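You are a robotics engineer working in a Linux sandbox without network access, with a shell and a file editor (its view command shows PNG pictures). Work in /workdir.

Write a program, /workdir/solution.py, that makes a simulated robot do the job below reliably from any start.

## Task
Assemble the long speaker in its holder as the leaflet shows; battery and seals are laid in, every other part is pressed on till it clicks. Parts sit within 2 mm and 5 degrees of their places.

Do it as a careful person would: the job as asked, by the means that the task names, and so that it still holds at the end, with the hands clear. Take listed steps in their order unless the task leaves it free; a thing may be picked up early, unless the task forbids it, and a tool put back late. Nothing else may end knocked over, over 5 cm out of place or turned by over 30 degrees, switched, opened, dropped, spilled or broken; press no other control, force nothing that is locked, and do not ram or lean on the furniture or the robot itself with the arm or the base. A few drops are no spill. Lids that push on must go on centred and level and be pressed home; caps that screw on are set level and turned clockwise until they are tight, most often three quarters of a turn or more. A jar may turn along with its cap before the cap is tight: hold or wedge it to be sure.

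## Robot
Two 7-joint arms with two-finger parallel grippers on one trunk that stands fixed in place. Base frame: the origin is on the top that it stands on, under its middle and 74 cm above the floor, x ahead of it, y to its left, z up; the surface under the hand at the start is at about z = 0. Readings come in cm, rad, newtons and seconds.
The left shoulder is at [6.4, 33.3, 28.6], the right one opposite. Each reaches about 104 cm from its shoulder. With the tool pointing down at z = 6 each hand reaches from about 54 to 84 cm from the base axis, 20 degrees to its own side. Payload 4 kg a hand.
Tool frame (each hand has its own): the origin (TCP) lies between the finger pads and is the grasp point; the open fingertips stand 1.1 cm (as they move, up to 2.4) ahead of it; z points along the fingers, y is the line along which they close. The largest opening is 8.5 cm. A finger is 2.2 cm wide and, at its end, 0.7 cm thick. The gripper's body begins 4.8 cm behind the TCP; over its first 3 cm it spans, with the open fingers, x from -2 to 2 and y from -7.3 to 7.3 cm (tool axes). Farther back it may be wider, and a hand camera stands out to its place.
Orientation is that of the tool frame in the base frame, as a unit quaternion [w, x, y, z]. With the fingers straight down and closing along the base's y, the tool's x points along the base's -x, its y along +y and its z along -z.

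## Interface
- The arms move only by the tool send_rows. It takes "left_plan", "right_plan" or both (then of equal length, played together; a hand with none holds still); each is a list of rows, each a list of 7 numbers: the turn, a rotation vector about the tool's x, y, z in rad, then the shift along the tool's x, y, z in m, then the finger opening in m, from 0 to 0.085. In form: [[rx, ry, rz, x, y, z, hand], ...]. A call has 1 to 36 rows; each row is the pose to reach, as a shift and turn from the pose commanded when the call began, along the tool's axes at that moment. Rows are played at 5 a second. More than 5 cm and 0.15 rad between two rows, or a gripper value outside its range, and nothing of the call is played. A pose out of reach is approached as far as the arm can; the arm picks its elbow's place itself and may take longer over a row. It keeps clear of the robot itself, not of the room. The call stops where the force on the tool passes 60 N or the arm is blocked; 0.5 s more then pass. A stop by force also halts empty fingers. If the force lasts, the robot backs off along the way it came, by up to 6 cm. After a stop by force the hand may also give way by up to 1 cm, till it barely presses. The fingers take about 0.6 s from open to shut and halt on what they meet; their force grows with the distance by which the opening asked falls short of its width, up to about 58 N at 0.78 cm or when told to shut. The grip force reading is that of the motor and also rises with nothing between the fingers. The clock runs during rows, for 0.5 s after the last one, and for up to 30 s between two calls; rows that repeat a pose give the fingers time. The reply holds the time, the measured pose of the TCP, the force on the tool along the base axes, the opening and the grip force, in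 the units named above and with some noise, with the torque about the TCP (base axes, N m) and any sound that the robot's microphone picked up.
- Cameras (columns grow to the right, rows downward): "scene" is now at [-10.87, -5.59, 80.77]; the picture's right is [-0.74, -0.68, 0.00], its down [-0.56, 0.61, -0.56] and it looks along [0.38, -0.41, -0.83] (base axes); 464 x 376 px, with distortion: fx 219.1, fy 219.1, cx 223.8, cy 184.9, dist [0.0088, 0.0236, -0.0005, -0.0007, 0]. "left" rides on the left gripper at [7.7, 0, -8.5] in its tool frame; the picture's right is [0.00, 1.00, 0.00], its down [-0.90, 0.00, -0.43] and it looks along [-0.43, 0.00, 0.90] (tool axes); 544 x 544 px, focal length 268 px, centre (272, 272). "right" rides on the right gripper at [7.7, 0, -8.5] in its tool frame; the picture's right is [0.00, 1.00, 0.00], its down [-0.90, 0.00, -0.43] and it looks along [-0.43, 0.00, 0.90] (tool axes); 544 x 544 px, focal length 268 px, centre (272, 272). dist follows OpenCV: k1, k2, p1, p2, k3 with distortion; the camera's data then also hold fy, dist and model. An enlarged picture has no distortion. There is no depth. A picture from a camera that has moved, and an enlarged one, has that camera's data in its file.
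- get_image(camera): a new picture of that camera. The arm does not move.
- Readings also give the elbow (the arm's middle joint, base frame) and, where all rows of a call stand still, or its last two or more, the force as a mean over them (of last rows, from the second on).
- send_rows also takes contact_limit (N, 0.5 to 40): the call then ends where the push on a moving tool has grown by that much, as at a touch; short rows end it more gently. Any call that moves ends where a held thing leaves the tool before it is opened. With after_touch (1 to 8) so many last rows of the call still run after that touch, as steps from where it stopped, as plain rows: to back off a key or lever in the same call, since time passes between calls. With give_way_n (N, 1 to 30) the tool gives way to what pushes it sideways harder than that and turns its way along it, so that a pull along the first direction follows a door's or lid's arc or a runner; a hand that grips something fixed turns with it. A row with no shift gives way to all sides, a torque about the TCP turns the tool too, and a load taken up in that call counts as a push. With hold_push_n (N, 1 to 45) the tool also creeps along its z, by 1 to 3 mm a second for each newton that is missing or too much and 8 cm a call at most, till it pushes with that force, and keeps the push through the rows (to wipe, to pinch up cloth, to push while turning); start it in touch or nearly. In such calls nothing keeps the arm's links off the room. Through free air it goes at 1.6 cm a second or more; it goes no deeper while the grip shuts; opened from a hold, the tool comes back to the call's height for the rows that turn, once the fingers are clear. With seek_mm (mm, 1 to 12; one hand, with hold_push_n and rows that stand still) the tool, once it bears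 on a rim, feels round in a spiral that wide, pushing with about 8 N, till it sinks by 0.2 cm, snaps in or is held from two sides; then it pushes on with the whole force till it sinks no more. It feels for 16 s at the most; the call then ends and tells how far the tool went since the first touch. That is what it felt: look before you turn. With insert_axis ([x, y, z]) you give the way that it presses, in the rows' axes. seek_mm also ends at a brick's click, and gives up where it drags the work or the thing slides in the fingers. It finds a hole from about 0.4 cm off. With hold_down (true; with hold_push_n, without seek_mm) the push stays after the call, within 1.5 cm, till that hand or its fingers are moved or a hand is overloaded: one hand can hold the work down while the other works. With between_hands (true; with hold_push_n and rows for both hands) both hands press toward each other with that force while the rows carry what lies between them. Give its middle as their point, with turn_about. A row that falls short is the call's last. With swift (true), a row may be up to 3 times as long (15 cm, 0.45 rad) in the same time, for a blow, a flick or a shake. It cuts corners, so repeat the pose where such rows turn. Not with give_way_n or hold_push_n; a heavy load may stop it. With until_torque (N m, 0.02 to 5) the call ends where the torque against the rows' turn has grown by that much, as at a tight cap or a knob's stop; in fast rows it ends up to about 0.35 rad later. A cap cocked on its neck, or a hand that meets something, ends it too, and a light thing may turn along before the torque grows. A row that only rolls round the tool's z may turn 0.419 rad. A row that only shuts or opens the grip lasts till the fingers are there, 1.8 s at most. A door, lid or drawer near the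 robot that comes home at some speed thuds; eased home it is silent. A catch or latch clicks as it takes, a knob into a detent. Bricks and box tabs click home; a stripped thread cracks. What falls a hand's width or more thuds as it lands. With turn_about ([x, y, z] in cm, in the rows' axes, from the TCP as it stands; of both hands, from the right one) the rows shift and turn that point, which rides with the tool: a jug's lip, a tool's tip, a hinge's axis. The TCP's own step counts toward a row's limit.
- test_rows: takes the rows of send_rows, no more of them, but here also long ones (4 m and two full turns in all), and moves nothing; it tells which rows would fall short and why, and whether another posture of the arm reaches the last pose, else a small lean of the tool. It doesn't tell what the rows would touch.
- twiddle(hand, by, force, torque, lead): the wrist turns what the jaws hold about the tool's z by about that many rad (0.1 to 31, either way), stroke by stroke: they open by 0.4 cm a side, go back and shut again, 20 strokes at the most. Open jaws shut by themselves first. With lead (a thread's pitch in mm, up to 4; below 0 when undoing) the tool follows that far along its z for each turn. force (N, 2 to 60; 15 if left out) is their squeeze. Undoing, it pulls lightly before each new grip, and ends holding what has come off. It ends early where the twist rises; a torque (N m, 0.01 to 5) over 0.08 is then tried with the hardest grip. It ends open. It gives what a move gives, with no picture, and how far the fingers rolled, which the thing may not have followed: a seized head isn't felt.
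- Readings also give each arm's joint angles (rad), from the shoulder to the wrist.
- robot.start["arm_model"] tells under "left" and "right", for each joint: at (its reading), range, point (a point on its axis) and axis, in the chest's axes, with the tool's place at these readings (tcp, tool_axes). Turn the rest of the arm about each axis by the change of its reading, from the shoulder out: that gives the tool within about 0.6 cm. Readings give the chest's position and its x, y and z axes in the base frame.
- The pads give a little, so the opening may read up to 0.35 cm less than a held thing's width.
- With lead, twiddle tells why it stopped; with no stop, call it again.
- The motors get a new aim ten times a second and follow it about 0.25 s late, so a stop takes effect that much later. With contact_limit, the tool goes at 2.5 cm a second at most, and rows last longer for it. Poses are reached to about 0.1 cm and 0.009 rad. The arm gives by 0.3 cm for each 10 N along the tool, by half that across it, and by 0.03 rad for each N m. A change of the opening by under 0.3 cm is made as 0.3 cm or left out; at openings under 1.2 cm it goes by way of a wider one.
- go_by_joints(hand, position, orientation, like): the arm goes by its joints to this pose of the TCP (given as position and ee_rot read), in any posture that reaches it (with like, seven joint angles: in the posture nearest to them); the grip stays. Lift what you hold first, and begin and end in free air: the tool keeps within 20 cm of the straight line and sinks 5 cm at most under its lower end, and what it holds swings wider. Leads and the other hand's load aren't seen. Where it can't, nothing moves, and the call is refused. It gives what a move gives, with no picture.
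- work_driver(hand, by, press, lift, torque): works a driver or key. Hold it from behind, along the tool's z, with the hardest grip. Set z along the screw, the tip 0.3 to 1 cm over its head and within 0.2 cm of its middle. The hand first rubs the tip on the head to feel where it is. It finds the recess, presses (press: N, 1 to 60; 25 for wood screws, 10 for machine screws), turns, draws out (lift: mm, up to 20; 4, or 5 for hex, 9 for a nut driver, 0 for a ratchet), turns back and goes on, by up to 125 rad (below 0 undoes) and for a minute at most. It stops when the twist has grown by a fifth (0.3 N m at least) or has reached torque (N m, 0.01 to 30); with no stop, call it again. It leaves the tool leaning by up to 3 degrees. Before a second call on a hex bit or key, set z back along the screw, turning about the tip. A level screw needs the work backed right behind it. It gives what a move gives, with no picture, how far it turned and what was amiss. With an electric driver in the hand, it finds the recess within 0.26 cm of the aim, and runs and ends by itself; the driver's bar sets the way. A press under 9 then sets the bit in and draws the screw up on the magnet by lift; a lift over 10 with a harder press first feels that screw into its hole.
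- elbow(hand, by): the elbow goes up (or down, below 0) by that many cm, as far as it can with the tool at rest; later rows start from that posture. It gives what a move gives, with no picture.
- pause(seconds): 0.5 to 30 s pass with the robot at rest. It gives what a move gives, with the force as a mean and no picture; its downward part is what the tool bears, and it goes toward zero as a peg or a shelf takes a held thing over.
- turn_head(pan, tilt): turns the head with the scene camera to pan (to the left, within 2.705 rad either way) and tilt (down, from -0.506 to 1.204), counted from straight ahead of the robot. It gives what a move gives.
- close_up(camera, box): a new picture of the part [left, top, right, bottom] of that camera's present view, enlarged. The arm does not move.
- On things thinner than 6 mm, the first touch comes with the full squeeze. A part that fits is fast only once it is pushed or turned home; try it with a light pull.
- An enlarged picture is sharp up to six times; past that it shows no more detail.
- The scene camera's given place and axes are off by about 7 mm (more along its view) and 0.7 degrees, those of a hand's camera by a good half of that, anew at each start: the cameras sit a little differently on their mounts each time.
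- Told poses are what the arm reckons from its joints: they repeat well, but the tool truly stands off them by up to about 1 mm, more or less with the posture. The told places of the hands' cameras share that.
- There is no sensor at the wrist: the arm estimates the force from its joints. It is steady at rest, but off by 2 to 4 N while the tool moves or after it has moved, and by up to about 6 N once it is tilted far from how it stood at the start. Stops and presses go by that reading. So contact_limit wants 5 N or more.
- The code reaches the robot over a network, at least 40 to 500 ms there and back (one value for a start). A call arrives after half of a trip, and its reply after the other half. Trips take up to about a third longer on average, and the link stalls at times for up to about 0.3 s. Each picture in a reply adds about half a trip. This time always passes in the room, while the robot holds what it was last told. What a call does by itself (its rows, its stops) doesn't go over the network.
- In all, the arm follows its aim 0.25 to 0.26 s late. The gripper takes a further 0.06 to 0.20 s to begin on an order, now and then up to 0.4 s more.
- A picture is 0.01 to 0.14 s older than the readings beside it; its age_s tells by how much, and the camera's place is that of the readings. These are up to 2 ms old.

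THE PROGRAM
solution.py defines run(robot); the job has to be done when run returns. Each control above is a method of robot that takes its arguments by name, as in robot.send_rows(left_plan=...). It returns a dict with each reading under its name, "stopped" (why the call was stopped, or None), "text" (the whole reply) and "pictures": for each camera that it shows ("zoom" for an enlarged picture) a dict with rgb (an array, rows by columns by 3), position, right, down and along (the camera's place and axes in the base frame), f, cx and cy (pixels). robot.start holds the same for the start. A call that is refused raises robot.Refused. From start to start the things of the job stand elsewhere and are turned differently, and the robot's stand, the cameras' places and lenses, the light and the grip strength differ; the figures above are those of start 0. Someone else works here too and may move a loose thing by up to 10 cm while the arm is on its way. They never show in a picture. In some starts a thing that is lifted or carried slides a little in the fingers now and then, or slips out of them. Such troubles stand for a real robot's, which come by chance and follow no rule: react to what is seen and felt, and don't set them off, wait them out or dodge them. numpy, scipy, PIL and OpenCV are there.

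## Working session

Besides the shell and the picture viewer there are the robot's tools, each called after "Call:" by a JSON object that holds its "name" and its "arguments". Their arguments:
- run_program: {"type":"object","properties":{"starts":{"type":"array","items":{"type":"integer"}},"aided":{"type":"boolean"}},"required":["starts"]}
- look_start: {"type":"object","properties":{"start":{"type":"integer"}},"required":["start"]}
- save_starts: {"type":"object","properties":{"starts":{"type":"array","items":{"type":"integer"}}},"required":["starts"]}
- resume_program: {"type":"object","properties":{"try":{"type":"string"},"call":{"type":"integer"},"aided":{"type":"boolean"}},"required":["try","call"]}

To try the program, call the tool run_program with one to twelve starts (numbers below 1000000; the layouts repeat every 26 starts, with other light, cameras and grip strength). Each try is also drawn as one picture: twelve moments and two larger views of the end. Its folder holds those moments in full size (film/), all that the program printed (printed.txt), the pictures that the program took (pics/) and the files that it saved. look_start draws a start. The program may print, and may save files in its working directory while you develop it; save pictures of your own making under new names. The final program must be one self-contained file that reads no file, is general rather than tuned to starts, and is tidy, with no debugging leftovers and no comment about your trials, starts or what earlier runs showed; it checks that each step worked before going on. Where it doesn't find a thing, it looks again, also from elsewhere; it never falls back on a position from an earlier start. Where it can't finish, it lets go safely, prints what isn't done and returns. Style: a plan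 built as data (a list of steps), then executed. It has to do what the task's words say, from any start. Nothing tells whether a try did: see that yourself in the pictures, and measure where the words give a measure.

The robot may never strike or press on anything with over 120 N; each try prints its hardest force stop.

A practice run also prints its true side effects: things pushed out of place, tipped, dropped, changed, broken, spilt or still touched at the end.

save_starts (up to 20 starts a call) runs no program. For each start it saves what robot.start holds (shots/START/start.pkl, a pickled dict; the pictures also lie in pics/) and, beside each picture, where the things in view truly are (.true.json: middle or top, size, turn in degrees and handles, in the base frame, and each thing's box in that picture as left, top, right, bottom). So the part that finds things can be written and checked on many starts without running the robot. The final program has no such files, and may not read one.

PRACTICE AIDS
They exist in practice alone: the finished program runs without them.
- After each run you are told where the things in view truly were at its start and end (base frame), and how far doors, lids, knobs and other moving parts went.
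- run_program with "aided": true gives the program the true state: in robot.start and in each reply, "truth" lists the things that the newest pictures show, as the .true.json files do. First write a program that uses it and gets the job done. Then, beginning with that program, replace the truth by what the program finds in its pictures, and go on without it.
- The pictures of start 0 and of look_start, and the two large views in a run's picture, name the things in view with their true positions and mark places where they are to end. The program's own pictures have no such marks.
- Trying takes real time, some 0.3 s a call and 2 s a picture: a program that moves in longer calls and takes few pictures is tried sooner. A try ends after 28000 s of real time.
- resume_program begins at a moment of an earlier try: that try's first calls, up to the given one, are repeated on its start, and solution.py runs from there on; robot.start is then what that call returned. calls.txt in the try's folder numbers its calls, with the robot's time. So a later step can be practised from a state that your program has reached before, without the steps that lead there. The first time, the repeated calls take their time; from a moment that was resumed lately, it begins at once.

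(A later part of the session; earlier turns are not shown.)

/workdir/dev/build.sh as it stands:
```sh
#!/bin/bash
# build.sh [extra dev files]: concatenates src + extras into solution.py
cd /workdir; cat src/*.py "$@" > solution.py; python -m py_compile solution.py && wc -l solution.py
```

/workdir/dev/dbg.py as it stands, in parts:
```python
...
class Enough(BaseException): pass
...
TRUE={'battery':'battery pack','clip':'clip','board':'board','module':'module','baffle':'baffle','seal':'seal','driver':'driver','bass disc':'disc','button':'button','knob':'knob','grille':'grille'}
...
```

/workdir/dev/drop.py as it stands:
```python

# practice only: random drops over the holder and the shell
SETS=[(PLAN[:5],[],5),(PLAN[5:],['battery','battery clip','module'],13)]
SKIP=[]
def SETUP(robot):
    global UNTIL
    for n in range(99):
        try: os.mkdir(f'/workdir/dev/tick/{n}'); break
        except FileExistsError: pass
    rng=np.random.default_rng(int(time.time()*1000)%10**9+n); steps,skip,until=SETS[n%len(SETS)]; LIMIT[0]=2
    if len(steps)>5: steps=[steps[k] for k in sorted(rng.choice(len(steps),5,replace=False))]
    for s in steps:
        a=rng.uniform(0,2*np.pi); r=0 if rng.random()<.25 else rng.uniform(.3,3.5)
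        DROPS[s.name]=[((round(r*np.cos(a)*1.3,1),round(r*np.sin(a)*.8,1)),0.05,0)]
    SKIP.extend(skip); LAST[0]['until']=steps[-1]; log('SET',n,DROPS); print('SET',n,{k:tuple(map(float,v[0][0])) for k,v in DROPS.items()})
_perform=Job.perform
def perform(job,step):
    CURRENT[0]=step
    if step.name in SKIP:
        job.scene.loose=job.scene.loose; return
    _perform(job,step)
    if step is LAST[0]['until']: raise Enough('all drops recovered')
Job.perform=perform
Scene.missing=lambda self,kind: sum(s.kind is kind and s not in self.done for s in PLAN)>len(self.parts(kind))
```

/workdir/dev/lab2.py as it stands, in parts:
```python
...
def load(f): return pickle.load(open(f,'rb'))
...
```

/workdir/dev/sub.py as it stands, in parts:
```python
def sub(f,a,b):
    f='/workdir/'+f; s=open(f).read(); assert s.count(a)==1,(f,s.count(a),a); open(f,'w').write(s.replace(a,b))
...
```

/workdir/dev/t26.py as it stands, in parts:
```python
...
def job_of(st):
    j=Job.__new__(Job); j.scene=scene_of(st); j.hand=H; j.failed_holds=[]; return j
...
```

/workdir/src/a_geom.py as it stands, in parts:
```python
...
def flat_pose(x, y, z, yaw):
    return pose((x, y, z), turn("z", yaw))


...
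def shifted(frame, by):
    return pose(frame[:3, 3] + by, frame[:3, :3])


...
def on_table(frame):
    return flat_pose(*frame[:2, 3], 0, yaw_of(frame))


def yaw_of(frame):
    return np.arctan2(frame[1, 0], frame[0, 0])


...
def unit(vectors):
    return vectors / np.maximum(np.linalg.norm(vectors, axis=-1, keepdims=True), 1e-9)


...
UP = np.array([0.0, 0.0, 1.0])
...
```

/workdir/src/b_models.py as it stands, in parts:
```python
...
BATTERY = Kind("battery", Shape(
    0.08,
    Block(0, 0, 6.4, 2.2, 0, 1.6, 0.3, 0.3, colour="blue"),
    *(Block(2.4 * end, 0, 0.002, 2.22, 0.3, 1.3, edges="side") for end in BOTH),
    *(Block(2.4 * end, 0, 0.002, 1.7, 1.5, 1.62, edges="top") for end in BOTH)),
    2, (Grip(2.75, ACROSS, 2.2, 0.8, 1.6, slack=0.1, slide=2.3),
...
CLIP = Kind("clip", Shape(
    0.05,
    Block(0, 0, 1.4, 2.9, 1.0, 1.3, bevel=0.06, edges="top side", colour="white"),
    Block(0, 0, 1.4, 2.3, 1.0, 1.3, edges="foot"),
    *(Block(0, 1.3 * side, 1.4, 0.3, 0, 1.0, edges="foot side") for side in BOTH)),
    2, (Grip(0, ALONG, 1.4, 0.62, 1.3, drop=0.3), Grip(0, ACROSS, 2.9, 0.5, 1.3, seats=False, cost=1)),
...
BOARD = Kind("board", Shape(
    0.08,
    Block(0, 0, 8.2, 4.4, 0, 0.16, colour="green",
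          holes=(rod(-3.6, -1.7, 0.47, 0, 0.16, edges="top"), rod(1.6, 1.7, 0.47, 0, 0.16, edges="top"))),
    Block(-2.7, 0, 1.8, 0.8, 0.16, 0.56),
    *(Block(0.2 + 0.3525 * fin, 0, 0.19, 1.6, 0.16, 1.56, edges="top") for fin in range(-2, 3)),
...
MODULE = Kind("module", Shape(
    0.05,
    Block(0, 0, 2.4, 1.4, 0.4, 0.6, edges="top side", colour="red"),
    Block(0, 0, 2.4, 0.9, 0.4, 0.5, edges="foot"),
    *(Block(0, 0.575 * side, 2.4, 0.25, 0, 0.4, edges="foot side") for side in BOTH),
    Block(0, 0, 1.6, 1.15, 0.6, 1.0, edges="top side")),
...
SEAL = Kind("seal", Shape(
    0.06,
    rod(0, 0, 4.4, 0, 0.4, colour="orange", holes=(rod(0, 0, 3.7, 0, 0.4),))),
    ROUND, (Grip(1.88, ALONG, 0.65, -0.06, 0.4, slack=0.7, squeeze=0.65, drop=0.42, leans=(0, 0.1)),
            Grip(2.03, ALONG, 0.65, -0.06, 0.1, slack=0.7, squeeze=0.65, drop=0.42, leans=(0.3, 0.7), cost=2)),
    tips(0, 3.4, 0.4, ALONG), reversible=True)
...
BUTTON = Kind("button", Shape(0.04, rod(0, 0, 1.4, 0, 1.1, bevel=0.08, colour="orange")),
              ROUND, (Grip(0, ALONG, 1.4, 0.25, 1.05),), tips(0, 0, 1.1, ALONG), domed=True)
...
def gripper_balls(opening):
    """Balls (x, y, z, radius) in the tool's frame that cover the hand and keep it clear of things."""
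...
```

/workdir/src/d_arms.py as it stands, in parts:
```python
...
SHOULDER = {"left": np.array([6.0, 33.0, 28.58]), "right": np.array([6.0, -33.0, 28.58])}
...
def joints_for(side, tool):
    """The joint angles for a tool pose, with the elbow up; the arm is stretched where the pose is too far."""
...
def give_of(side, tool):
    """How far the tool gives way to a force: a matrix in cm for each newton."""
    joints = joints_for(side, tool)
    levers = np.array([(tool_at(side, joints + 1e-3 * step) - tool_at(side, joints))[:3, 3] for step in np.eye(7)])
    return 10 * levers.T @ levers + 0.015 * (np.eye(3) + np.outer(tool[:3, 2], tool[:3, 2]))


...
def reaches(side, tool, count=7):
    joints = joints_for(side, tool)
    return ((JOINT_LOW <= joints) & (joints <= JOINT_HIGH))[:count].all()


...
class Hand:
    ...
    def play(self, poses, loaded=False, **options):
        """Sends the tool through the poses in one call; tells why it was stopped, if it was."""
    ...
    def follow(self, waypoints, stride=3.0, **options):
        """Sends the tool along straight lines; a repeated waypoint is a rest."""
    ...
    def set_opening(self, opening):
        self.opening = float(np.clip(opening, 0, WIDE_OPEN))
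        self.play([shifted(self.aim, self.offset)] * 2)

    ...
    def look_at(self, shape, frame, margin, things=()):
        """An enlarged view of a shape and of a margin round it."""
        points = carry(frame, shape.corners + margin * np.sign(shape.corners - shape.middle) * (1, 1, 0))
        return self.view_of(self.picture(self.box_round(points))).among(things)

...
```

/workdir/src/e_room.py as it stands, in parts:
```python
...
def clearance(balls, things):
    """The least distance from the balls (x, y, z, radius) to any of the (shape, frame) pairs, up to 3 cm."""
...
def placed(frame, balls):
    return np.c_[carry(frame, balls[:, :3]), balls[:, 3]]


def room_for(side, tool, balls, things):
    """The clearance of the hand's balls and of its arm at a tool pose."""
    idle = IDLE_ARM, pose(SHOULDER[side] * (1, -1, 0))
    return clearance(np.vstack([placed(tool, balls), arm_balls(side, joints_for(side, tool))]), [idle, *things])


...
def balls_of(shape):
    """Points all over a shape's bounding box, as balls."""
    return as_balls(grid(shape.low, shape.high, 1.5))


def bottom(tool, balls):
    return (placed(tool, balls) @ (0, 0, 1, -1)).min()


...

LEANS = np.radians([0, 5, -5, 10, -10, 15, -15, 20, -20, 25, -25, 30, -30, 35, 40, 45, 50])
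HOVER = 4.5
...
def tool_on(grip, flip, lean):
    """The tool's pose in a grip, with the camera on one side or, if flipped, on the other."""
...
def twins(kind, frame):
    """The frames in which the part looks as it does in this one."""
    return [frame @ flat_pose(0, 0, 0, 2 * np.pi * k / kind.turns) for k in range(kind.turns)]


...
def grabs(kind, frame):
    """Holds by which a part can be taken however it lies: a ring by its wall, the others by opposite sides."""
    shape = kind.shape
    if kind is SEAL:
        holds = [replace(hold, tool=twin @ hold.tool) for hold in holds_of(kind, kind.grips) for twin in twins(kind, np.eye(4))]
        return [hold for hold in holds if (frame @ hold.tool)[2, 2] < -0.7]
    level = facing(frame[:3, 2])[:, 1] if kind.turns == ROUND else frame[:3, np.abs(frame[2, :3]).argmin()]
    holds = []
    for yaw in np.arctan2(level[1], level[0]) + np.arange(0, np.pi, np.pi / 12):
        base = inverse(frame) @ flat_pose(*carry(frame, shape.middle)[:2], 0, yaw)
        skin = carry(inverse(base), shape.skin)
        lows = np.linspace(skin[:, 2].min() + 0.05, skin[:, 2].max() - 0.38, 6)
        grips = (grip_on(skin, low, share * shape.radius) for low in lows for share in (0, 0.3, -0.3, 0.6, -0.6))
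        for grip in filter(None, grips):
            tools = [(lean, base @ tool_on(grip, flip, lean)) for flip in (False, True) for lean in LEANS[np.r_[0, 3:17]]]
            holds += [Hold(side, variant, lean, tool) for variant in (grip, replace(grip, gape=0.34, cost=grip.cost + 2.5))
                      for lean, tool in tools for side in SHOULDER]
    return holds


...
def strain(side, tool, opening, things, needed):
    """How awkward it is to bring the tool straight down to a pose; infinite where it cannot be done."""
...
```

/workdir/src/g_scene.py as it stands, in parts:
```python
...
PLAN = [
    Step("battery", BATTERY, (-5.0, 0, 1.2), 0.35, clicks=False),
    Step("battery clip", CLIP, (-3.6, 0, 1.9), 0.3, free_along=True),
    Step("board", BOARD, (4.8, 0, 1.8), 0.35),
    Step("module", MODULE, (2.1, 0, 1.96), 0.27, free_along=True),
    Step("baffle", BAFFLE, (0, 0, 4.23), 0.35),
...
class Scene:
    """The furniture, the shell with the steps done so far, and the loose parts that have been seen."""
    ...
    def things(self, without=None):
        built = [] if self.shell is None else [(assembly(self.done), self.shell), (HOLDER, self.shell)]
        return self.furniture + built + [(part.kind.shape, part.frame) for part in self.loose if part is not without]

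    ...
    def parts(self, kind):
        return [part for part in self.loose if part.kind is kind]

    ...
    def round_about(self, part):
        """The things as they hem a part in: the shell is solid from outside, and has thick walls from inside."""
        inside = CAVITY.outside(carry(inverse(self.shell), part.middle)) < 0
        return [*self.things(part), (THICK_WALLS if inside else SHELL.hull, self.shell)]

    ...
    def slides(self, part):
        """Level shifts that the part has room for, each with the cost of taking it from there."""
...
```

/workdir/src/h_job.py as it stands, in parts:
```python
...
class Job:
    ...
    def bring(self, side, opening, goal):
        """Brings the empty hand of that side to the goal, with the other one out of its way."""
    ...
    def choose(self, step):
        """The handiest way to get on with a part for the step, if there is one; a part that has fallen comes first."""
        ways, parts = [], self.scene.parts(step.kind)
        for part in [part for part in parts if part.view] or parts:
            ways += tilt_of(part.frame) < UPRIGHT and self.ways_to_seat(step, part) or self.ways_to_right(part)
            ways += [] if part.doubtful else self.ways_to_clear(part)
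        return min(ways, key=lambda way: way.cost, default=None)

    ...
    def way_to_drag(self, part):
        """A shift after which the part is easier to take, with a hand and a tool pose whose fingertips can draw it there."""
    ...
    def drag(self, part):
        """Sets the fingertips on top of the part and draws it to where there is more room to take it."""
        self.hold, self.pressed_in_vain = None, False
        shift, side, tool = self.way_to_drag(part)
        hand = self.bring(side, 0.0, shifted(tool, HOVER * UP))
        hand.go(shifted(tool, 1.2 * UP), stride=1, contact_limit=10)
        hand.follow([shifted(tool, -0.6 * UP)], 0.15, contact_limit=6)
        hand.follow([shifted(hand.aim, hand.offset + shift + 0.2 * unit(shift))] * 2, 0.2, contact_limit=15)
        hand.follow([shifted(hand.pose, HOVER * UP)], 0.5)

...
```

```bash
cd /workdir && ls shots | head -40; ls shots/24 shots/24/pics; python - <<'EOF'
import json
d=json.load(open('/workdir/shots/24/pics/000_scene.true.json')) if True else 0
print(str(d)[:2500])
EOF
cat dev/data.py | head -60; ls runs/055_start50 | grep -v "jpg\|pkl"
```

```text
0
1
10
11
12
13
14
15
16
17
18
19
2
20
21
22
23
24
25
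26
27
3
4
5
6
7
8
9
shots/24:
pics
start.pkl

shots/24/pics:
000_left.json
000_left.png
000_left.true.json
000_right.json
000_right.png
000_right.true.json
000_scene.json
000_scene.png
000_scene.true.json
{'time_s': 0.0, 'things': [{'name': 'battery pack', 'centre': [1.5, -50.0, 0.8], 'size': [6.4, 2.2, 1.6], 'yaw': 97.0, 'tilt': 0, 'foot_top_z': [0.0, 1.6], 'box': [265, 206, 277, 222]}, {'name': 'orange seal', 'centre': [12.1, -79.6, 0.2], 'size': [4.4, 4.4, 0.4], 'yaw': -66.0, 'tilt': 0, 'foot_top_z': [0.0, 0.4], 'box': [281, 153, 291, 161]}, {'name': 'orange seal', 'centre': [37.8, -84.9, 0.2], 'size': [4.4, 4.4, 0.4], 'yaw': 18.0, 'tilt': 0, 'foot_top_z': [0.0, 0.4]}, {'name': 'white battery clip', 'centre': [7.4, -21.5, 0.7], 'size': [1.4, 2.9, 1.3], 'yaw': -173.0, 'tilt': 0, 'foot_top_z': [0.0, 1.3], 'box': [206, 257, 214, 267]}, {'name': 'circuit board', 'centre': [36.1, -27.0, 2.2], 'size': [8.2, 4.4, 4.4], 'yaw': -17.0, 'tilt': 0, 'foot_top_z': [0.0, 4.4], 'box': [156, 193, 175, 216]}, {'name': 'red wireless module', 'centre': [14.2, -34.5, 0.5], 'size': [2.4, 1.4, 1.0], 'yaw': -107.0, 'tilt': 0, 'foot_top_z': [0.0, 1.0], 'box': [216, 221, 221, 227]}, {'name': 'black baffle', 'centre': [29.4, -42.2, 0.9], 'size': [19.0, 5.6, 1.7], 'yaw': -89.0, 'tilt': 0, 'foot_top_z': [0.0, 1.7], 'box': [183, 171, 222, 208]}, {'name': 'bar driver', 'centre': [40.6, -77.1, 1.3], 'size': [4.4, 4.4, 2.6], 'yaw': 175.0, 'tilt': 0, 'foot_top_z': [0.0, 2.7], 'box': [229, 126, 238, 134]}, {'name': 'bar driver', 'centre': [11.5, -64.6, 1.3], 'size': [4.4, 4.4, 2.6], 'yaw': 132.0, 'tilt': 0, 'foot_top_z': [0.0, 2.7], 'box': [269, 171, 275, 181]}, {'name': 'silver bass disc', 'centre': [39.5, -60.8, 0.8], 'size': [3.6, 3.6, 1.6], 'yaw': 95.0, 'tilt': 0, 'foot_top_z': [0.0, 1.6], 'box': [210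, 149, 218, 155]}, {'name': 'ribbed volume knob', 'centre': [46.2, -80.1, 0.8], 'size': [2.0, 2.0, 1.5], 'yaw': -113.0, 'tilt': 0, 'foot_top_z': [0.0, 1.5]}, {'name': 'orange power button', 'centre': [12.9, -73.7, 0.6], 'size': [1.4, 1.4, 1.1], 'yaw': -95.0, 'tilt': 0, 'foot_top_z': [0.0, 1.1]}, {'name': 'long grille', 'centre': [31.7, -70.7, 0.8], 'size': [15.2, 5.6, 1.6], 'yaw': -80.0, 'tilt': 0, 'foot_top_z': [0.0, 1.6], 'box': [228, 136, 245, 161]}, {'name': 'small red speaker', 'centre': [34.5, 0.0, 3.4], 'size': [6.6, 5.4, 6.7], 'yaw': -86.0, 'tilt': 0, 'foot_top_z': [0.0, 6.7], 'box': [90, 245, 121, 273]}, {'name': 'leaflet', 'centre': [52.9, 7.0, 13.3], 'size': [42.0, 19.3, 26.5], 'yaw': -90.0, 'tilt': 0, 'foot_top_z': [0.0, 26.5], 'box': [-24, 151, 126, 321]}, {'name': 'short divider', 'centre': [33.6, -9.2, 2.1], 'size': [11.5, 0.3, 3.0], 'yaw': -180.0, 'tilt': 0, 'foot_top_z': 

# practice only: drops over the shell, pictures before and after; the step is then skipped or recovered
SETS=[(['battery','board','baffle'],['battery clip','module'],5),(['battery clip','module'],[],4)]
MODE={}; ROBOT=[None]
def SETUP(robot):
    for n in range(99):
        try: os.mkdir(f'/workdir/dev/tick/{n}'); break
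        except FileExistsError: pass
    MODE['n']=n; ROBOT[0]=robot; MODE['rng']=np.random.default_rng(n+int(os.path.basename(os.getcwd())[:3])*100); log('SET',n); print('SET',n)
def drop_it(job,step):
    rng=MODE['rng']; part=job.fetch(step); goal=job.aim_at_seat(step); hand=job.hand
    off=np.zeros(3) if rng.random()<.25 else np.r_[rng.normal(0,1.8),rng.normal(0,1.0),.3]
    hand.go(shifted(at_height(goal,hand.pose[2,3]),job.scene.shell[:3,:3]@off),stride=1)
    log('DROP',step.name,off); held=part.frame; hand.part=None; hand.set_opening(hand.width+1.5); hand.rise(4)
    return part,held
def truth_of(job):
    r=ROBOT[0].close_up(camera=job.hand.side,box=[0,0,544,544]); return r.get('truth')
def record(job,step,held,part):
    outlook,ref=job.before; now=job.look_down(*outlook); COUNT[0]+=1; name=f'{COUNT[0]:03d}_drop_{kname(step.kind)}'
    tr=truth_of(job); st=state(job); keep(name+'_ref',ref,state=st); keep(name+'_now',now,state=st,held=held,truth=tr,seat=step.seat)
    key={'battery':'battery pack','clip':'clip','board':'circuit','module':'module','baffle':'baffle'}.get(step.kind.name,step.kind.name)
    hits=[t for t in (tr or []) if key in str(t.get('name'))]; log('TRUTH',hits)
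    place=min([np.array(t['centre']) for t in hits] or [held[:3,3]*(1,1,0)+2*UP],key=lambda p:np.linalg.norm((p-held[:3,3])[:2]))
    reach=step.kind.shape.radius
    keep(name+'_close',job.hand.look_at(step.kind.shape,pose(place-step.kind.shape.middle),min(1.5*reach,reach+2)),state=st,place=place)
    hold=Hold(job.hand.side,step.kind.grips[0],0.,tool_on(Grip(0,ACROSS,2,0,1),False,0.))
    for lean in (0,.25,-.25,.5):
        c,f=best_twin(replace(hold,tool=tool_on(hold.grip,False,lean)),[flat_pose(*place[:2],5.5,yaw_of(job.scene.shell)+y) for y in (0,np.pi)],5,job.scene.furniture,1)
        if c<np.inf:
            job.bring(hold.side,5.,shifted(f@tool_on(hold.grip,False,lean),2*UP)); job.scene.align(job.hand.look_at(HOLDER,job.scene.shell,0))
            keep(name+'_side',job.hand.look_at(step.kind.shape,pose(place-step.kind.shape.middle),reach),state=state(job),place=place); break
_perform=Job.perform
def perform(job,step):
    drops,skips,until=SETS[MODE['n']%len(SETS)]
    if len(job.scene.done)+MODE.get('skipped',0)>=until: raise Enough('enough')
    if step.name in skips: MODE['skipped']=MODE.get('skipped',0)+1; return
    if step.name not in drops: return _perform(job,step)
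    job.note_holder(); job.failed_holds=[]
    part,held=drop_it(job,step); job.scene.loose.remove(part); record(job,step,held,part); MODE['skipped']=MODE.get('skipped',0)+1
Job.perform=perform
calls.txt
film
film.png
log.txt
pics
printed.txt
solution.py
```

```bash
cd /workdir && cat > dev/t35.py <<'EOF'
# offline walk of the plan over all layouts (first state of the latest run of each)
from t26 import *
import re
def layouts():
    best={}
    for d in sorted(glob.glob('/workdir/runs/0[4-9]*_start*')):
        n=int(d.split('start')[1]); fs=sorted(glob.glob(d+'/state_*.pkl'),key=lambda f:int(f.split('_')[-1][:-4]))
        if not fs: continue
        st=load(fs[0])
        if len(st['loose'])>=len(best.get(n%26,(0,{'loose':[]}))[1]['loose']) and not st['done']: best[n%26]=(d,st)
    return best
if __name__=='__main__':
  L=layouts(); pick=[int(a) for a in sys.argv[1:]] or sorted(L)
  for n in pick:
    d,st=L[n]; j=job_of(st); out=[]; t=time.time()
    for step in PLAN:
        if not j.scene.parts(step.kind): out.append(step.name+':MISSING'); j.scene.done+=(step,); continue
        for k in range(3):
            w=j.choose(step)
            if w is None: out.append(step.name+':NONE'); p=j.scene.parts(step.kind)[0]; break
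            p=w.part; j.hand=type('H',(),{'side':w.hold.side})
            if w.spot is not None or w.cost>9: out.append('%s:%s%s%d c%.0f g%.1f%s'%(step.name.split()[-1],'' if p.kind is step.kind else 'CLEAR '+p.kind.name,w.hold.side[0],round(np.degrees(w.hold.lean)),w.cost,w.hold.grip.cost,'' if w.spot is None else '>'))
            if w.spot is None: break
            p.frame=on_table(w.spot)
        j.scene.loose.remove(p); j.scene.done+=(step,)
    print(n,st['shell'][:2,3].round(),len(st['loose']),'%.0fs'%(time.time()-t),' | '.join(out),flush=True)
EOF
cd dev && (python t35.py 0 1 2 3 4 5 6 7 8 9 10 11 12 > /tmp/a.txt 2>&1 & python t35.py 13 14 15 16 17 18 19 20 21 22 23 24 25 > /tmp/b.txt 2>&1; wait; cat /tmp/a.txt /tmp/b.txt)
```

```text
0 [ 29. -40.] 13 28s battery:r-20 c15 g0.0 | clip:r-15 c10 g0.0 | seal:r20 c13 g2.0
1 [ 29. -40.] 13 34s clip:l-5 c16 g0.0> | driver:r20 c11 g0.0
2 [ 29. -40.] 13 35s battery:l10 c11 g0.0 | module:r20 c13 g0.0 | driver:l-5 c10 g0.0> | knob:r20 c9 g0.0
3 [ 29. -40.] 13 34s clip:l-20 c22 g0.0> | driver:r-25 c14 g0.0>
4 [ 29. -40.] 13 34s battery:r30 c22 g0.0 | module:l-5 c15 g0.0>
5 [ 19. -10.] 13 42s clip:r20 c19 g0.0 | driver:r25 c16 g0.0> | knob:l-10 c9 g0.0
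6 [ 19. -10.] 13 42s seal:l-5 c12 g0.0 | button:l25 c17 g0.0 | grille:l20 c25 g3.0>
7 [ 29. -50.] 13 35s battery:r20 c14 g0.0 | module:r25 c18 g0.0
8 [ 19. -10.] 13 45s battery:r-10 c15 g0.0> | seal:r20 c15 g2.0> | driver:r-10 c9 g0.0
9 [ 29. -50.] 13 33s clip:l-5 c15 g0.0> | board:r20 c10 g0.0 | seal:r20 c12 g2.0
10 [ 29. -40.] 13 40s battery:r-15 c10 g0.0 | clip:l5 c26 g1.0> | module:r-10 c14 g0.0>
11 [ 29. -40.] 13 41s grille:r30 c18 g3.0>
12 [ 29. -40.] 13 37s module:l-20 c20 g0.0 | seal:l25 c19 g2.0>
13 [ 29. -50.] 13 31s clip:l-10 c16 g0.0> | board:r20 c10 g0.0
14 [ 29. -40.] 13 34s clip:r-15 c10 g0.0 | board:l-5 c9 g0.0>
15 [ 29. -40.] 13 30s battery:l-15 c17 g0.0 | module:l15 c12 g0.0 | driver:r20 c9 g0.0
16 [19. 10.] 13 41s battery:CLEAR moduler-5 c26 g0.0> | battery:r-5 c28 g0.0> | module:r-5 c13 g0.0> | driver:r-10 c10 g0.0
17 [ 29. -40.] 13 37s battery:l-5 c19 g0.0> | clip:r-5 c20 g0.0 | board:l-5 c8 g0.0> | driver:r-25 c14 g0.0>
18 [ 29. -40.] 13 41s battery:l10 c9 g0.0 | seal:l5 c11 g0.0>
19 [ 19. -20.] 13 45s battery:l-10 c12 g0.0 | seal:r0 c8 g0.0> | driver:l-15 c13 g0.0 | button:r0 c10 g0.0> | knob:r-30 c20 g0.0>
20 [ 29. -45.] 13 46s battery:l15 c13 g0.0 | clip:r-10 c10 g0.0 | board:l0 c8 g0.0> | module:l-5 c14 g0.0>
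21 [19. 10.] 13 55s module:r-20 c17 g3.9> | module:r-10 c16 g0.0>
22 [ 24. -35.] 13 41s module:l25 c15 g0.0 | seal:r0 c8 g0.0> | seal:l20 c15 g2.0 | driver:l-10 c10 g0.0 | grille:r0 c8 g0.0>
23 [ 24. -40.] 13 45s battery:l15 c15 g0.0 | clip:r-15 c13 g0.0 | module:r45 c39 g0.0> | module:r-15 c10 g0.0 | seal:r0 c8 g0.0> | seal:r20 c16 g2.0
24 [ 19. -50.] 13 31s clip:l-5 c25 g0.0> | clip:r-15 c13 g0.0 | module:r40 c46 g0.0> | seal:r20 c12 g2.0
25 [ 29. -40.] 13 43s clip:l-5 c15 g0.0> | module:r15 c9 g0.0 | seal:l20 c14 g2.0>
```

```bash
cd /workdir/dev && cat > t36.py <<'EOF'
from t35 import *
st=load('/workdir/runs/055_start50/state_184.pkl'); j=job_of(st); s=j.scene
p=s.parts(MODULE)[0]; print(p.frame[:3,3],np.degrees(yaw_of(p.frame)))
for pos in (p.frame[:2,3],(14.2,-34.5),(14.0,-34.9)):
  p.frame=flat_pose(*pos,0,np.radians(73)); print(pos)
  for side in SHOULDER:
    for g in MODULE.grips:
      for lean in np.radians([-40,-35,-30,-20,-15,-10,-5,0,30,35,40,45,50]):
        for f in twins(MODULE,p.frame):
            tool=f@tool_on(g,False,lean)
            ok=[reaches(side,shifted(tool,h*UP)) for h in (0,6.5)]
            if all(ok):
                balls=gripper_balls(g.opening)
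                r=[min(room_for(side,shifted(tool,h*UP),balls,[t]) for h in (0,1.2,3,6.5)) for t in s.round_about(p)]
                k=int(np.argmin(r))
                print('  ',side,'w',g.width,'lean',round(np.degrees(lean)),'room %.2f'%r[k],k,'bottom %.2f'%bottom(tool,balls),'elbow %.2f'%joints_for(side,tool)[3],'strain %.1f'%strain(side,tool,g.opening,s.round_about(p),-.3))
EOF
python t36.py; grep -h "fell short" /workdir/runs/05[1-5]*/log.txt | wc -l;  grep -l "fell short" /workdir/runs/05[1-5]*/log.txt
```

```text
[ 14.504 -34.794   0.   ] 69.80077579174117
[ 14.504 -34.794]
   left w 1.4 lean -40 room -1.82 1 bottom 0.04 elbow 1.66 strain inf
   left w 1.4 lean -35 room -1.27 0 bottom 0.05 elbow 1.59 strain inf
   left w 1.4 lean -30 room -1.49 0 bottom 0.05 elbow 1.50 strain inf
   left w 1.4 lean -20 room -2.80 0 bottom 0.05 elbow 1.31 strain inf
   left w 1.4 lean -15 room -3.35 0 bottom 0.05 elbow 1.20 strain inf
   left w 1.4 lean -10 room -3.86 0 bottom 0.05 elbow 1.07 strain inf
   left w 1.4 lean -5 room -5.87 0 bottom 0.05 elbow 0.52 strain inf
   left w 1.4 lean -5 room -4.30 0 bottom 0.05 elbow 0.93 strain inf
   left w 1.4 lean 0 room -4.71 0 bottom 0.05 elbow 0.75 strain inf
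   left w 1.4 lean 0 room -4.71 0 bottom 0.05 elbow 0.75 strain inf
   left w 1.4 lean 30 room -2.28 0 bottom 0.05 elbow 1.50 strain inf
   left w 1.4 lean 35 room -2.33 0 bottom 0.05 elbow 1.59 strain inf
   left w 1.4 lean 40 room -2.19 0 bottom 0.04 elbow 1.66 strain inf
   left w 2.4 lean -40 room -10.11 0 bottom 0.07 elbow 1.11 strain inf
   left w 2.4 lean -35 room -9.52 0 bottom 0.07 elbow 1.09 strain inf
   left w 2.4 lean -30 room -10.11 0 bottom 0.07 elbow 1.07 strain inf
   left w 2.4 lean -20 room -11.40 0 bottom 0.08 elbow 1.00 strain inf
   left w 2.4 lean -15 room -12.53 0 bottom 0.08 elbow 0.95 strain inf
   left w 2.4 lean -10 room -10.23 0 bottom 0.08 elbow 0.90 strain inf
   left w 2.4 lean -10 room -1.07 0 bottom 0.08 elbow 0.54 strain inf
   left w 2.4 lean -5 room -8.79 0 bottom 0.08 elbow 0.83 strain inf
   left w 2.4 lean -5 room -2.33 0 bottom 0.08 elbow 0.66 strain inf
   left w 2.4 lean 0 room -8.80 0 bottom 0.08 elbow 0.75 strain inf
   left w 2.4 lean 0 room -4.71 0 bottom 0.08 elbow 0.75 strain inf
   left w 2.4 lean 30 room -10.11 0 bottom 0.07 elbow 1.07 strain inf
   left w 2.4 lean 35 room -9.52 0 bottom 0.07 elbow 1.09 strain inf
   left w 2.4 lean 40 room -10.11 0 bottom 0.07 elbow 1.11 strain inf
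   left w 2.4 lean 45 room -9.82 0 bottom 0.07 elbow 1.11 strain inf
   left w 2.4 lean 50 room -9.11 0 bottom 0.06 elbow 1.11 strain inf
   right w 1.4 lean 50 room -4.30 1 bottom 0.04 elbow 2.42 strain inf
   right w 1.4 lean 50 room -1.45 0 bottom 0.04 elbow 2.47 strain inf
   right w 2.4 lean -40 room -0.31 3 bottom 0.07 elbow 2.37 strain inf
   right w 2.4 lean -35 room 0.02 3 bottom 0.07 elbow 2.44 strain 4.4
   right w 2.4 lean 35 room -1.48 0 bottom 0.07 elbow 2.44 strain inf
   right w 2.4 lean 40 room -0.31 3 bottom 0.07 elbow 2.37 strain inf
   right w 2.4 lean 45 room -0.64 3 bottom 0.07 elbow 2.29 strain inf
   right w 2.4 lean 50 room -0.91 3 bottom 0.06 elbow 2.22 strain inf
(14.2, -34.5)
   left w 1.4 lean -40 room -2.11 1 bottom 0.04 elbow 1.67 strain inf
   left w 1.4 lean -35 room -1.51 0 bottom 0.05 elbow 1.60 strain inf
   left w 1.4 lean -30 room -1.71 0 bottom 0.05 elbow 1.52 strain inf
   left w 1.4 lean -20 room -2.90 0 bottom 0.05 elbow 1.32 strain inf
   left w 1.4 lean -15 room -3.50 0 bottom 0.05 elbow 1.21 strain inf
   left w 1.4 lean -10 room -4.06 0 bottom 0.05 elbow 1.09 strain inf
   left w 1.4 lean -5 room -6.00 0 bottom 0.05 elbow 0.56 strain inf
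   left w 1.4 lean -5 room -4.55 0 bottom 0.05 elbow 0.95 strain inf
   left w 1.4 lean 0 room -5.06 0 bottom 0.05 elbow 0.78 strain inf
   left w 1.4 lean 0 room -5.06 0 bottom 0.05 elbow 0.78 strain inf
   left w 1.4 lean 30 room -2.66 0 bottom 0.05 elbow 1.52 strain inf
   left w 1.4 lean 35 room -2.70 0 bottom 0.05 elbow 1.60 strain inf
   left w 1.4 lean 40 room -2.53 0 bottom 0.04 elbow 1.67 strain inf
   left w 2.4 lean -40 room -9.91 0 bottom 0.07 elbow 1.12 strain inf
   left w 2.4 lean -35 room -9.67 0 bottom 0.07 elbow 1.10 strain inf
   left w 2.4 lean -30 room -9.92 0 bottom 0.07 elbow 1.08 strain inf
   left w 2.4 lean -20 room -11.22 0 bottom 0.08 elbow 1.02 strain inf
   left w 2.4 lean -15 room -12.44 0 bottom 0.08 elbow 0.97 strain inf
   left w 2.4 lean -15 room -0.35 0 bottom 0.08 elbow 0.43 strain inf
   left w 2.4 lean -10 room -10.53 0 bottom 0.08 elbow 0.92 strain inf
   left w 2.4 lean -10 room -1.41 0 bottom 0.08 elbow 0.57 strain inf
   left w 2.4 lean -5 room -8.41 0 bottom 0.08 elbow 0.85 strain inf
   left w 2.4 lean -5 room -2.48 0 bottom 0.08 elbow 0.68 strain inf
   left w 2.4 lean 0 room -8.73 0 bottom 0.08 elbow 0.78 strain inf
   left w 2.4 lean 0 room -5.06 0 bottom 0.08 elbow 0.78 strain inf
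   left w 2.4 lean 30 room -9.92 0 bottom 0.07 elbow 1.08 strain inf
   left w 2.4 lean 35 room -9.67 0 bottom 0.07 elbow 1.10 strain inf
   left w 2.4 lean 40 room -9.91 0 bottom 0.07 elbow 1.12 strain inf
   left w 2.4 lean 45 room -9.41 0 bottom 0.07 elbow 1.12 strain inf
   left w 2.4 lean 50 room -8.69 0 bottom 0.06 elbow 1.12 strain inf
   right w 1.4 lean 45 room -2.83 1 bottom 0.04 elbow 2.49 strain inf
   right w 1.4 lean 50 room -4.30 1 bottom 0.04 elbow 2.42 strain inf
   right w 2.4 lean -40 room -0.08 3 bottom 0.07 elbow 2.38 strain 8.7
   right w 2.4 lean -35 room 0.23 14 bottom 0.07 elbow 2.46 strain 0.7
   right w 2.4 lean 35 room -1.83 0 bottom 0.07 elbow 2.46 strain inf
   right w 2.4 lean 40 room -0.58 0 bottom 0.07 elbow 2.38 strain inf
   right w 2.4 lean 45 room -0.38 3 bottom 0.07 elbow 2.31 strain inf
   right w 2.4 lean 50 room -0.63 3 bottom 0.06 elbow 2.23 strain inf
(14.0, -34.9)
   left w 1.4 lean -40 room -1.71 1 bottom 0.04 elbow 1.66 strain inf
   left w 1.4 lean -35 room -1.78 0 bottom 0.05 elbow 1.59 strain inf
   left w 1.4 lean -30 room -2.00 0 bottom 0.05 elbow 1.51 strain inf
   left w 1.4 lean -20 room -3.29 0 bottom 0.05 elbow 1.31 strain inf
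   left w 1.4 lean -15 room -3.86 0 bottom 0.05 elbow 1.20 strain inf
   left w 1.4 lean -10 room -4.38 0 bottom 0.05 elbow 1.07 strain inf
   left w 1.4 lean -5 room -6.32 0 bottom 0.05 elbow 0.52 strain inf
   left w 1.4 lean -5 room -4.81 0 bottom 0.05 elbow 0.92 strain inf
   left w 1.4 lean 0 room -5.18 0 bottom 0.05 elbow 0.75 strain inf
   left w 1.4 lean 0 room -5.18 0 bottom 0.05 elbow 0.75 strain inf
   left w 1.4 lean 30 room -2.68 0 bottom 0.05 elbow 1.51 strain inf
   left w 1.4 lean 35 room -2.79 0 bottom 0.05 elbow 1.59 strain inf
   left w 1.4 lean 40 room -2.68 0 bottom 0.04 elbow 1.66 strain inf
   left w 2.4 lean -40 room -10.31 0 bottom 0.07 elbow 1.10 strain inf
   left w 2.4 lean -35 room -10.03 0 bottom 0.07 elbow 1.08 strain inf
   left w 2.4 lean -30 room -10.31 0 bottom 0.07 elbow 1.06 strain inf
   left w 2.4 lean -20 room -11.62 0 bottom 0.08 elbow 0.99 strain inf
   left w 2.4 lean -15 room -12.88 0 bottom 0.08 elbow 0.95 strain inf
   left w 2.4 lean -10 room -10.72 0 bottom 0.08 elbow 0.89 strain inf
   left w 2.4 lean -10 room -1.51 0 bottom 0.08 elbow 0.54 strain inf
   left w 2.4 lean -5 room -8.63 0 bottom 0.08 elbow 0.83 strain inf
   left w 2.4 lean -5 room -2.78 0 bottom 0.08 elbow 0.65 strain inf
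   left w 2.4 lean 0 room -9.18 0 bottom 0.08 elbow 0.75 strain inf
   left w 2.4 lean 0 room -5.18 0 bottom 0.08 elbow 0.75 strain inf
   left w 2.4 lean 30 room -10.31 0 bottom 0.07 elbow 1.06 strain inf
   left w 2.4 lean 35 room -10.03 0 bottom 0.07 elbow 1.08 strain inf
   left w 2.4 lean 40 room -10.31 0 bottom 0.07 elbow 1.10 strain inf
   left w 2.4 lean 45 room -9.58 0 bottom 0.07 elbow 1.10 strain inf
   left w 2.4 lean 50 room -8.77 0 bottom 0.06 elbow 1.10 strain inf
   right w 1.4 lean 50 room -4.30 1 bottom 0.04 elbow 2.43 strain inf
   right w 1.4 lean 50 room -1.76 0 bottom 0.04 elbow 2.46 strain inf
   right w 2.4 lean -40 room -0.39 3 bottom 0.07 elbow 2.38 strain inf
   right w 2.4 lean -35 room -0.05 14 bottom 0.07 elbow 2.46 strain 7.4
   right w 2.4 lean 35 room -1.95 0 bottom 0.07 elbow 2.46 strain inf
   right w 2.4 lean 40 room -0.69 0 bottom 0.07 elbow 2.38 strain inf
   right w 2.4 lean 45 room -0.73 3 bottom 0.07 elbow 2.31 strain inf
   right w 2.4 lean 50 room -1.02 3 bottom 0.06 elbow 2.24 strain inf
1
/workdir/runs/055_start50/log.txt
```

```bash
cd /workdir && cat > /tmp/p.py <<'EOF'
import sys; sys.path.insert(0,'/workdir/dev')
from sub import *
sub('src/e_room.py','30, -30, 35, 40, 45, 50])','30, -30, 35, -35, 40, -40, 45, 50])')
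sub('src/e_room.py','for lean in LEANS[np.r_[0, 3:17]]]','for lean in (0, *LEANS[3:])]')
sub('src/h_job.py','''        hand.follow([shifted(hand.aim, hand.offset + shift + 0.2 * unit(shift))] * 2, 0.2, contact_limit=15)
''','''        pressing = shifted(hand.pose, -7 * give_of(side, tool) @ UP)
        hand.play([pressing] * 2, loaded=True)
        hand.follow([shifted(pressing, shift + 0.3 * unit(shift))] * 2, 0.25, loaded=True, contact_limit=18)
''')
EOF
python /tmp/p.py; cat > dev/dragtest.py <<'EOF'

# practice only: does a fingertip drag move things?
def truth_at(job,kind):
    job.hand.look_at(kind.shape,job.scene.parts(kind)[0].frame,6); return [(t['centre'],t.get('yaw'),t.get('tilt')) for t in LAST[0].get('truth') or [] if TRUE[kind.name] in t['name']]
def survey_then_drag(job,kinds,fallen=None):
    _survey(job,kinds,fallen); scene=job.scene; Job.survey=_survey
    for kind in (MODULE,CLIP,BUTTON,BOARD,BATTERY,SEAL):
        part=scene.parts(kind)[0]; shift=max((s for s,_ in scene.slides(part) if np.linalg.norm(s)<3.1),key=lambda s:clearance(placed(shifted(part.frame,s),balls_of(kind.shape)),scene.things(part))+np.linalg.norm(s))
        _slides=Scene.slides; Scene.slides=lambda s,p:[(shift,0)]
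        try:
            _,side,tool=job.way_to_drag(part); job.bring(side,4.,shifted(tool,HOVER*UP)); a=truth_at(job,kind)
            job.drag(part); job.hand.set_opening(4.); b=truth_at(job,kind); print(kind.name,side,'shift',shift.round(1),a,b); part.frame=shifted(part.frame,shift)
        except Trouble as e: print(kind.name,e)
        Scene.slides=_slides
    raise Enough('done')
_survey=Job.survey; Job.survey=survey_then_drag
EOF
dev/build.sh dev/dbg.py dev/dragtest.py
```

```text
2510 solution.py
```

Call:
{"name": "run_program", "arguments": {"starts": [1014,1015], "aided": true}}

```text
start 1014: the program ran to its end; ended at 256 s after 129 calls; force stops 0; side effects: none; picture: runs/057_start1014/film.png
truly, at the start (base frame, cm): battery pack middle [18.1, -35.7, 0.8], turned 154.0 degrees; orange seal middle [54.3, -66.2, 0.2], turned 139.0 degrees; orange seal middle [11.0, -50.4, 0.2], turned -78.0 degrees; white battery clip middle [12.6, -14.9, 0.7], turned 143.0 degrees; circuit board middle [46.4, -16.5, 2.2], turned -94.0 degrees; red wireless module middle [31.6, -17.5, 0.5], turned -157.0 degrees; black baffle middle [40.7, -36.5, 0.9], turned 77.0 degrees; bar driver middle [33.9, -59.8, 1.3], turned -92.0 degrees; bar driver middle [19.0, -45.7, 1.3], turned 37.0 degrees; silver bass disc middle [22.9, -72.0, 0.8], turned 161.0 degrees; ribbed volume knob middle [15.5, -78.4, 0.8], turned -88.0 degrees; orange power button middle [20.8, -59.7, 0.6], turned 5.0 degrees; long grille middle [42.8, -56.8, 0.8], turned -88.0 degrees; header card middle [36.5, -8.8, 7.4], turned -180.0 degrees; long divider middle [36.5, -5.6, 2.1], turned -180.0 degrees; price card middle [30.0, -2.4, 2.4], turned -180.0 degrees
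truly, at the end (base frame, cm): battery pack middle [17.0, -38.3, 0.8], turned 154.0 degrees; orange seal middle [54.2, -65.8, 0.2], turned 132.0 degrees; white battery clip middle [12.6, -16.2, 0.7], turned 143.0 degrees; circuit board middle [46.4, -17.3, 2.2], turned -94.0 degrees; red wireless module middle [31.5, -20.4, 0.5], turned -156.0 degrees; black baffle middle [40.7, -36.5, 0.9], turned 77.0 degrees; bar driver middle [33.9, -59.8, 1.3], turned -92.0 degrees; silver bass disc middle [22.9, -72.0, 0.8], turned 161.0 degrees; long grille middle [42.8, -56.8, 0.8], turned -88.0 degrees; leaflet middle [61.7, -39.6, 13.3], turned -95.0 degrees; long grey shell middle [29.0, -40.0, 2.8], turned -90.0 degrees
module right shift [ 0.  -2.7  0. ] [([31.6, -17.5, 0.5], -157.0, 0)] [([31.5, -20.4, 0.5], -156.0, 0)]
clip right shift [ 0.  -2.7  0. ] [([12.6, -14.9, 0.7], 143.0, 0)] [([12.6, -16.2, 0.7], 143.0, 0)]
button right shift [ 0.  -2.7  0. ] [([20.8, -59.7, 0.6], 5.0, 0)] [([20.7, -62.5, 0.6], 5.0, 0)]
board right shift [ 0.  -2.7  0. ] [([46.4, -16.5, 2.2], -94.0, 0)] [([46.4, -17.3, 2.2], -94.0, 0)]
battery left shift [-1.  -2.5  0. ] [([18.1, -35.7, 0.8], 154.0, 0)] [([17.0, -38.3, 0.8], 154.0, 0)]
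seal right shift [ 0.  -2.7  0. ] [([54.3, -66.2, 0.2], 139.0, 0), ([11.0, -50.4, 0.2], -78.0, 0)] [([54.2, -65.8, 0.2], 132.0, 0), ([11.0, -50.4, 0.2], -78.0, 0)]
done
real 231 calls 129

start 1015: the program ran to its end; ended at 236 s after 120 calls; force stops 0; side effects: none; picture: runs/057_start1015/film.png
truly, at the start (base frame, cm): battery pack middle [30.4, -23.1, 0.8], turned 140.0 degrees; orange seal middle [31.7, -77.4, 0.2], turned -42.0 degrees; orange seal middle [47.1, -69.6, 0.2], turned -76.0 degrees; white battery clip middle [19.3, -32.0, 0.7], turned -74.0 degrees; circuit board middle [41.3, -18.0, 2.2], turned 13.0 degrees; red wireless module middle [37.4, -30.4, 0.5], turned 38.0 degrees; black baffle middle [43.7, -34.0, 0.9], turned 88.0 degrees; bar driver middle [11.9, -52.0, 1.3], turned 104.0 degrees; bar driver middle [16.6, -42.9, 1.3], turned 111.0 degrees; silver bass disc middle [23.4, -77.3, 0.8], turned 1.0 degrees; ribbed volume knob middle [19.7, -59.0, 0.8], turned -7.0 degrees; orange power button middle [37.9, -36.3, 0.6], turned 51.0 degrees; long grille middle [41.5, -55.8, 0.8], turned -108.0 degrees; header card middle [36.5, -8.8, 7.4], turned -180.0 degrees; long divider middle [36.5, -5.6, 2.1], turned -180.0 degrees; short divider middle [43.6, 0.8, 2.1], turned -180.0 degrees
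truly, at the end (base frame, cm): battery pack middle [33.1, -21.8, 0.8], turned 140.0 degrees; orange seal middle [31.6, -77.3, 0.2], turned -43.0 degrees; orange seal middle [47.1, -69.6, 0.2], turned -76.0 degrees; white battery clip middle [19.3, -34.8, 0.7], turned -74.0 degrees; circuit board middle [40.2, -18.7, 2.2], turned 13.0 degrees; red wireless module middle [37.3, -28.1, 0.5], turned 39.0 degrees; black baffle middle [43.7, -34.0, 0.9], turned 88.0 degrees; silver bass disc middle [23.4, -77.3, 0.8], turned 1.0 degrees; ribbed volume knob middle [19.7, -59.0, 0.8], turned -7.0 degrees; orange power button middle [38.0, -36.4, 0.6], turned 49.0 degrees; long grille middle [41.5, -55.8, 0.8], turned -108.0 degrees; long grey shell middle [29.0, -40.0, 2.8], turned -90.0 degrees
module right shift [-0.   2.7  0. ] [([37.4, -30.4, 0.5], 38.0, 0)] [([37.3, -28.1, 0.5], 39.0, 0)]
clip left shift [ 0.  -2.7  0. ] [([19.3, -32.0, 0.7], -74.0, 0)] [([19.3, -34.8, 0.7], -74.0, 0)]
button left shift [-1.1  2.5  0. ] [([37.9, -36.3, 0.6], 51.0, 0)] [([38.0, -36.4, 0.6], 49.0, 0)]
board left shift [2.7 0.  0. ] [([41.3, -18.0, 2.2], 13.0, 0)] [([40.2, -18.7, 2.2], 13.0, 0)]
battery left shift [2.5 1.1 0. ] [([30.4, -23.1, 0.8], 140.0, 0)] [([33.1, -21.8, 0.8], 140.0, 0)]
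seal right shift [ 0.  -2.7  0. ] [([31.7, -77.4, 0.2], -42.0, 0), ([47.1, -69.6, 0.2], -76.0, 0)] [([31.6, -77.3, 0.2], -43.0, 0), ([47.1, -69.6, 0.2], -76.0, 0)]
done
real 213 calls 120
```

```bash
cd /workdir && sed -i "s/^SETS=\[(PLAN\[:5\],\[\],5),(PLAN\[5:\],\['battery','battery clip','module'\],13)\]/SETS=[(PLAN[:5],[],5),(PLAN[:5],[],5),(PLAN[:5],[],5),(PLAN[5:],['battery','battery clip','module'],13)]/" dev/drop.py && grep SETS= dev/drop.py && rm -rf dev/tick && mkdir dev/tick && dev/build.sh dev/dbg.py dev/drop.py
```

```text
SETS=[(PLAN[:5],[],5),(PLAN[:5],[],5),(PLAN[:5],[],5),(PLAN[5:],['battery','battery clip','module'],13)]
2518 solution.py
```

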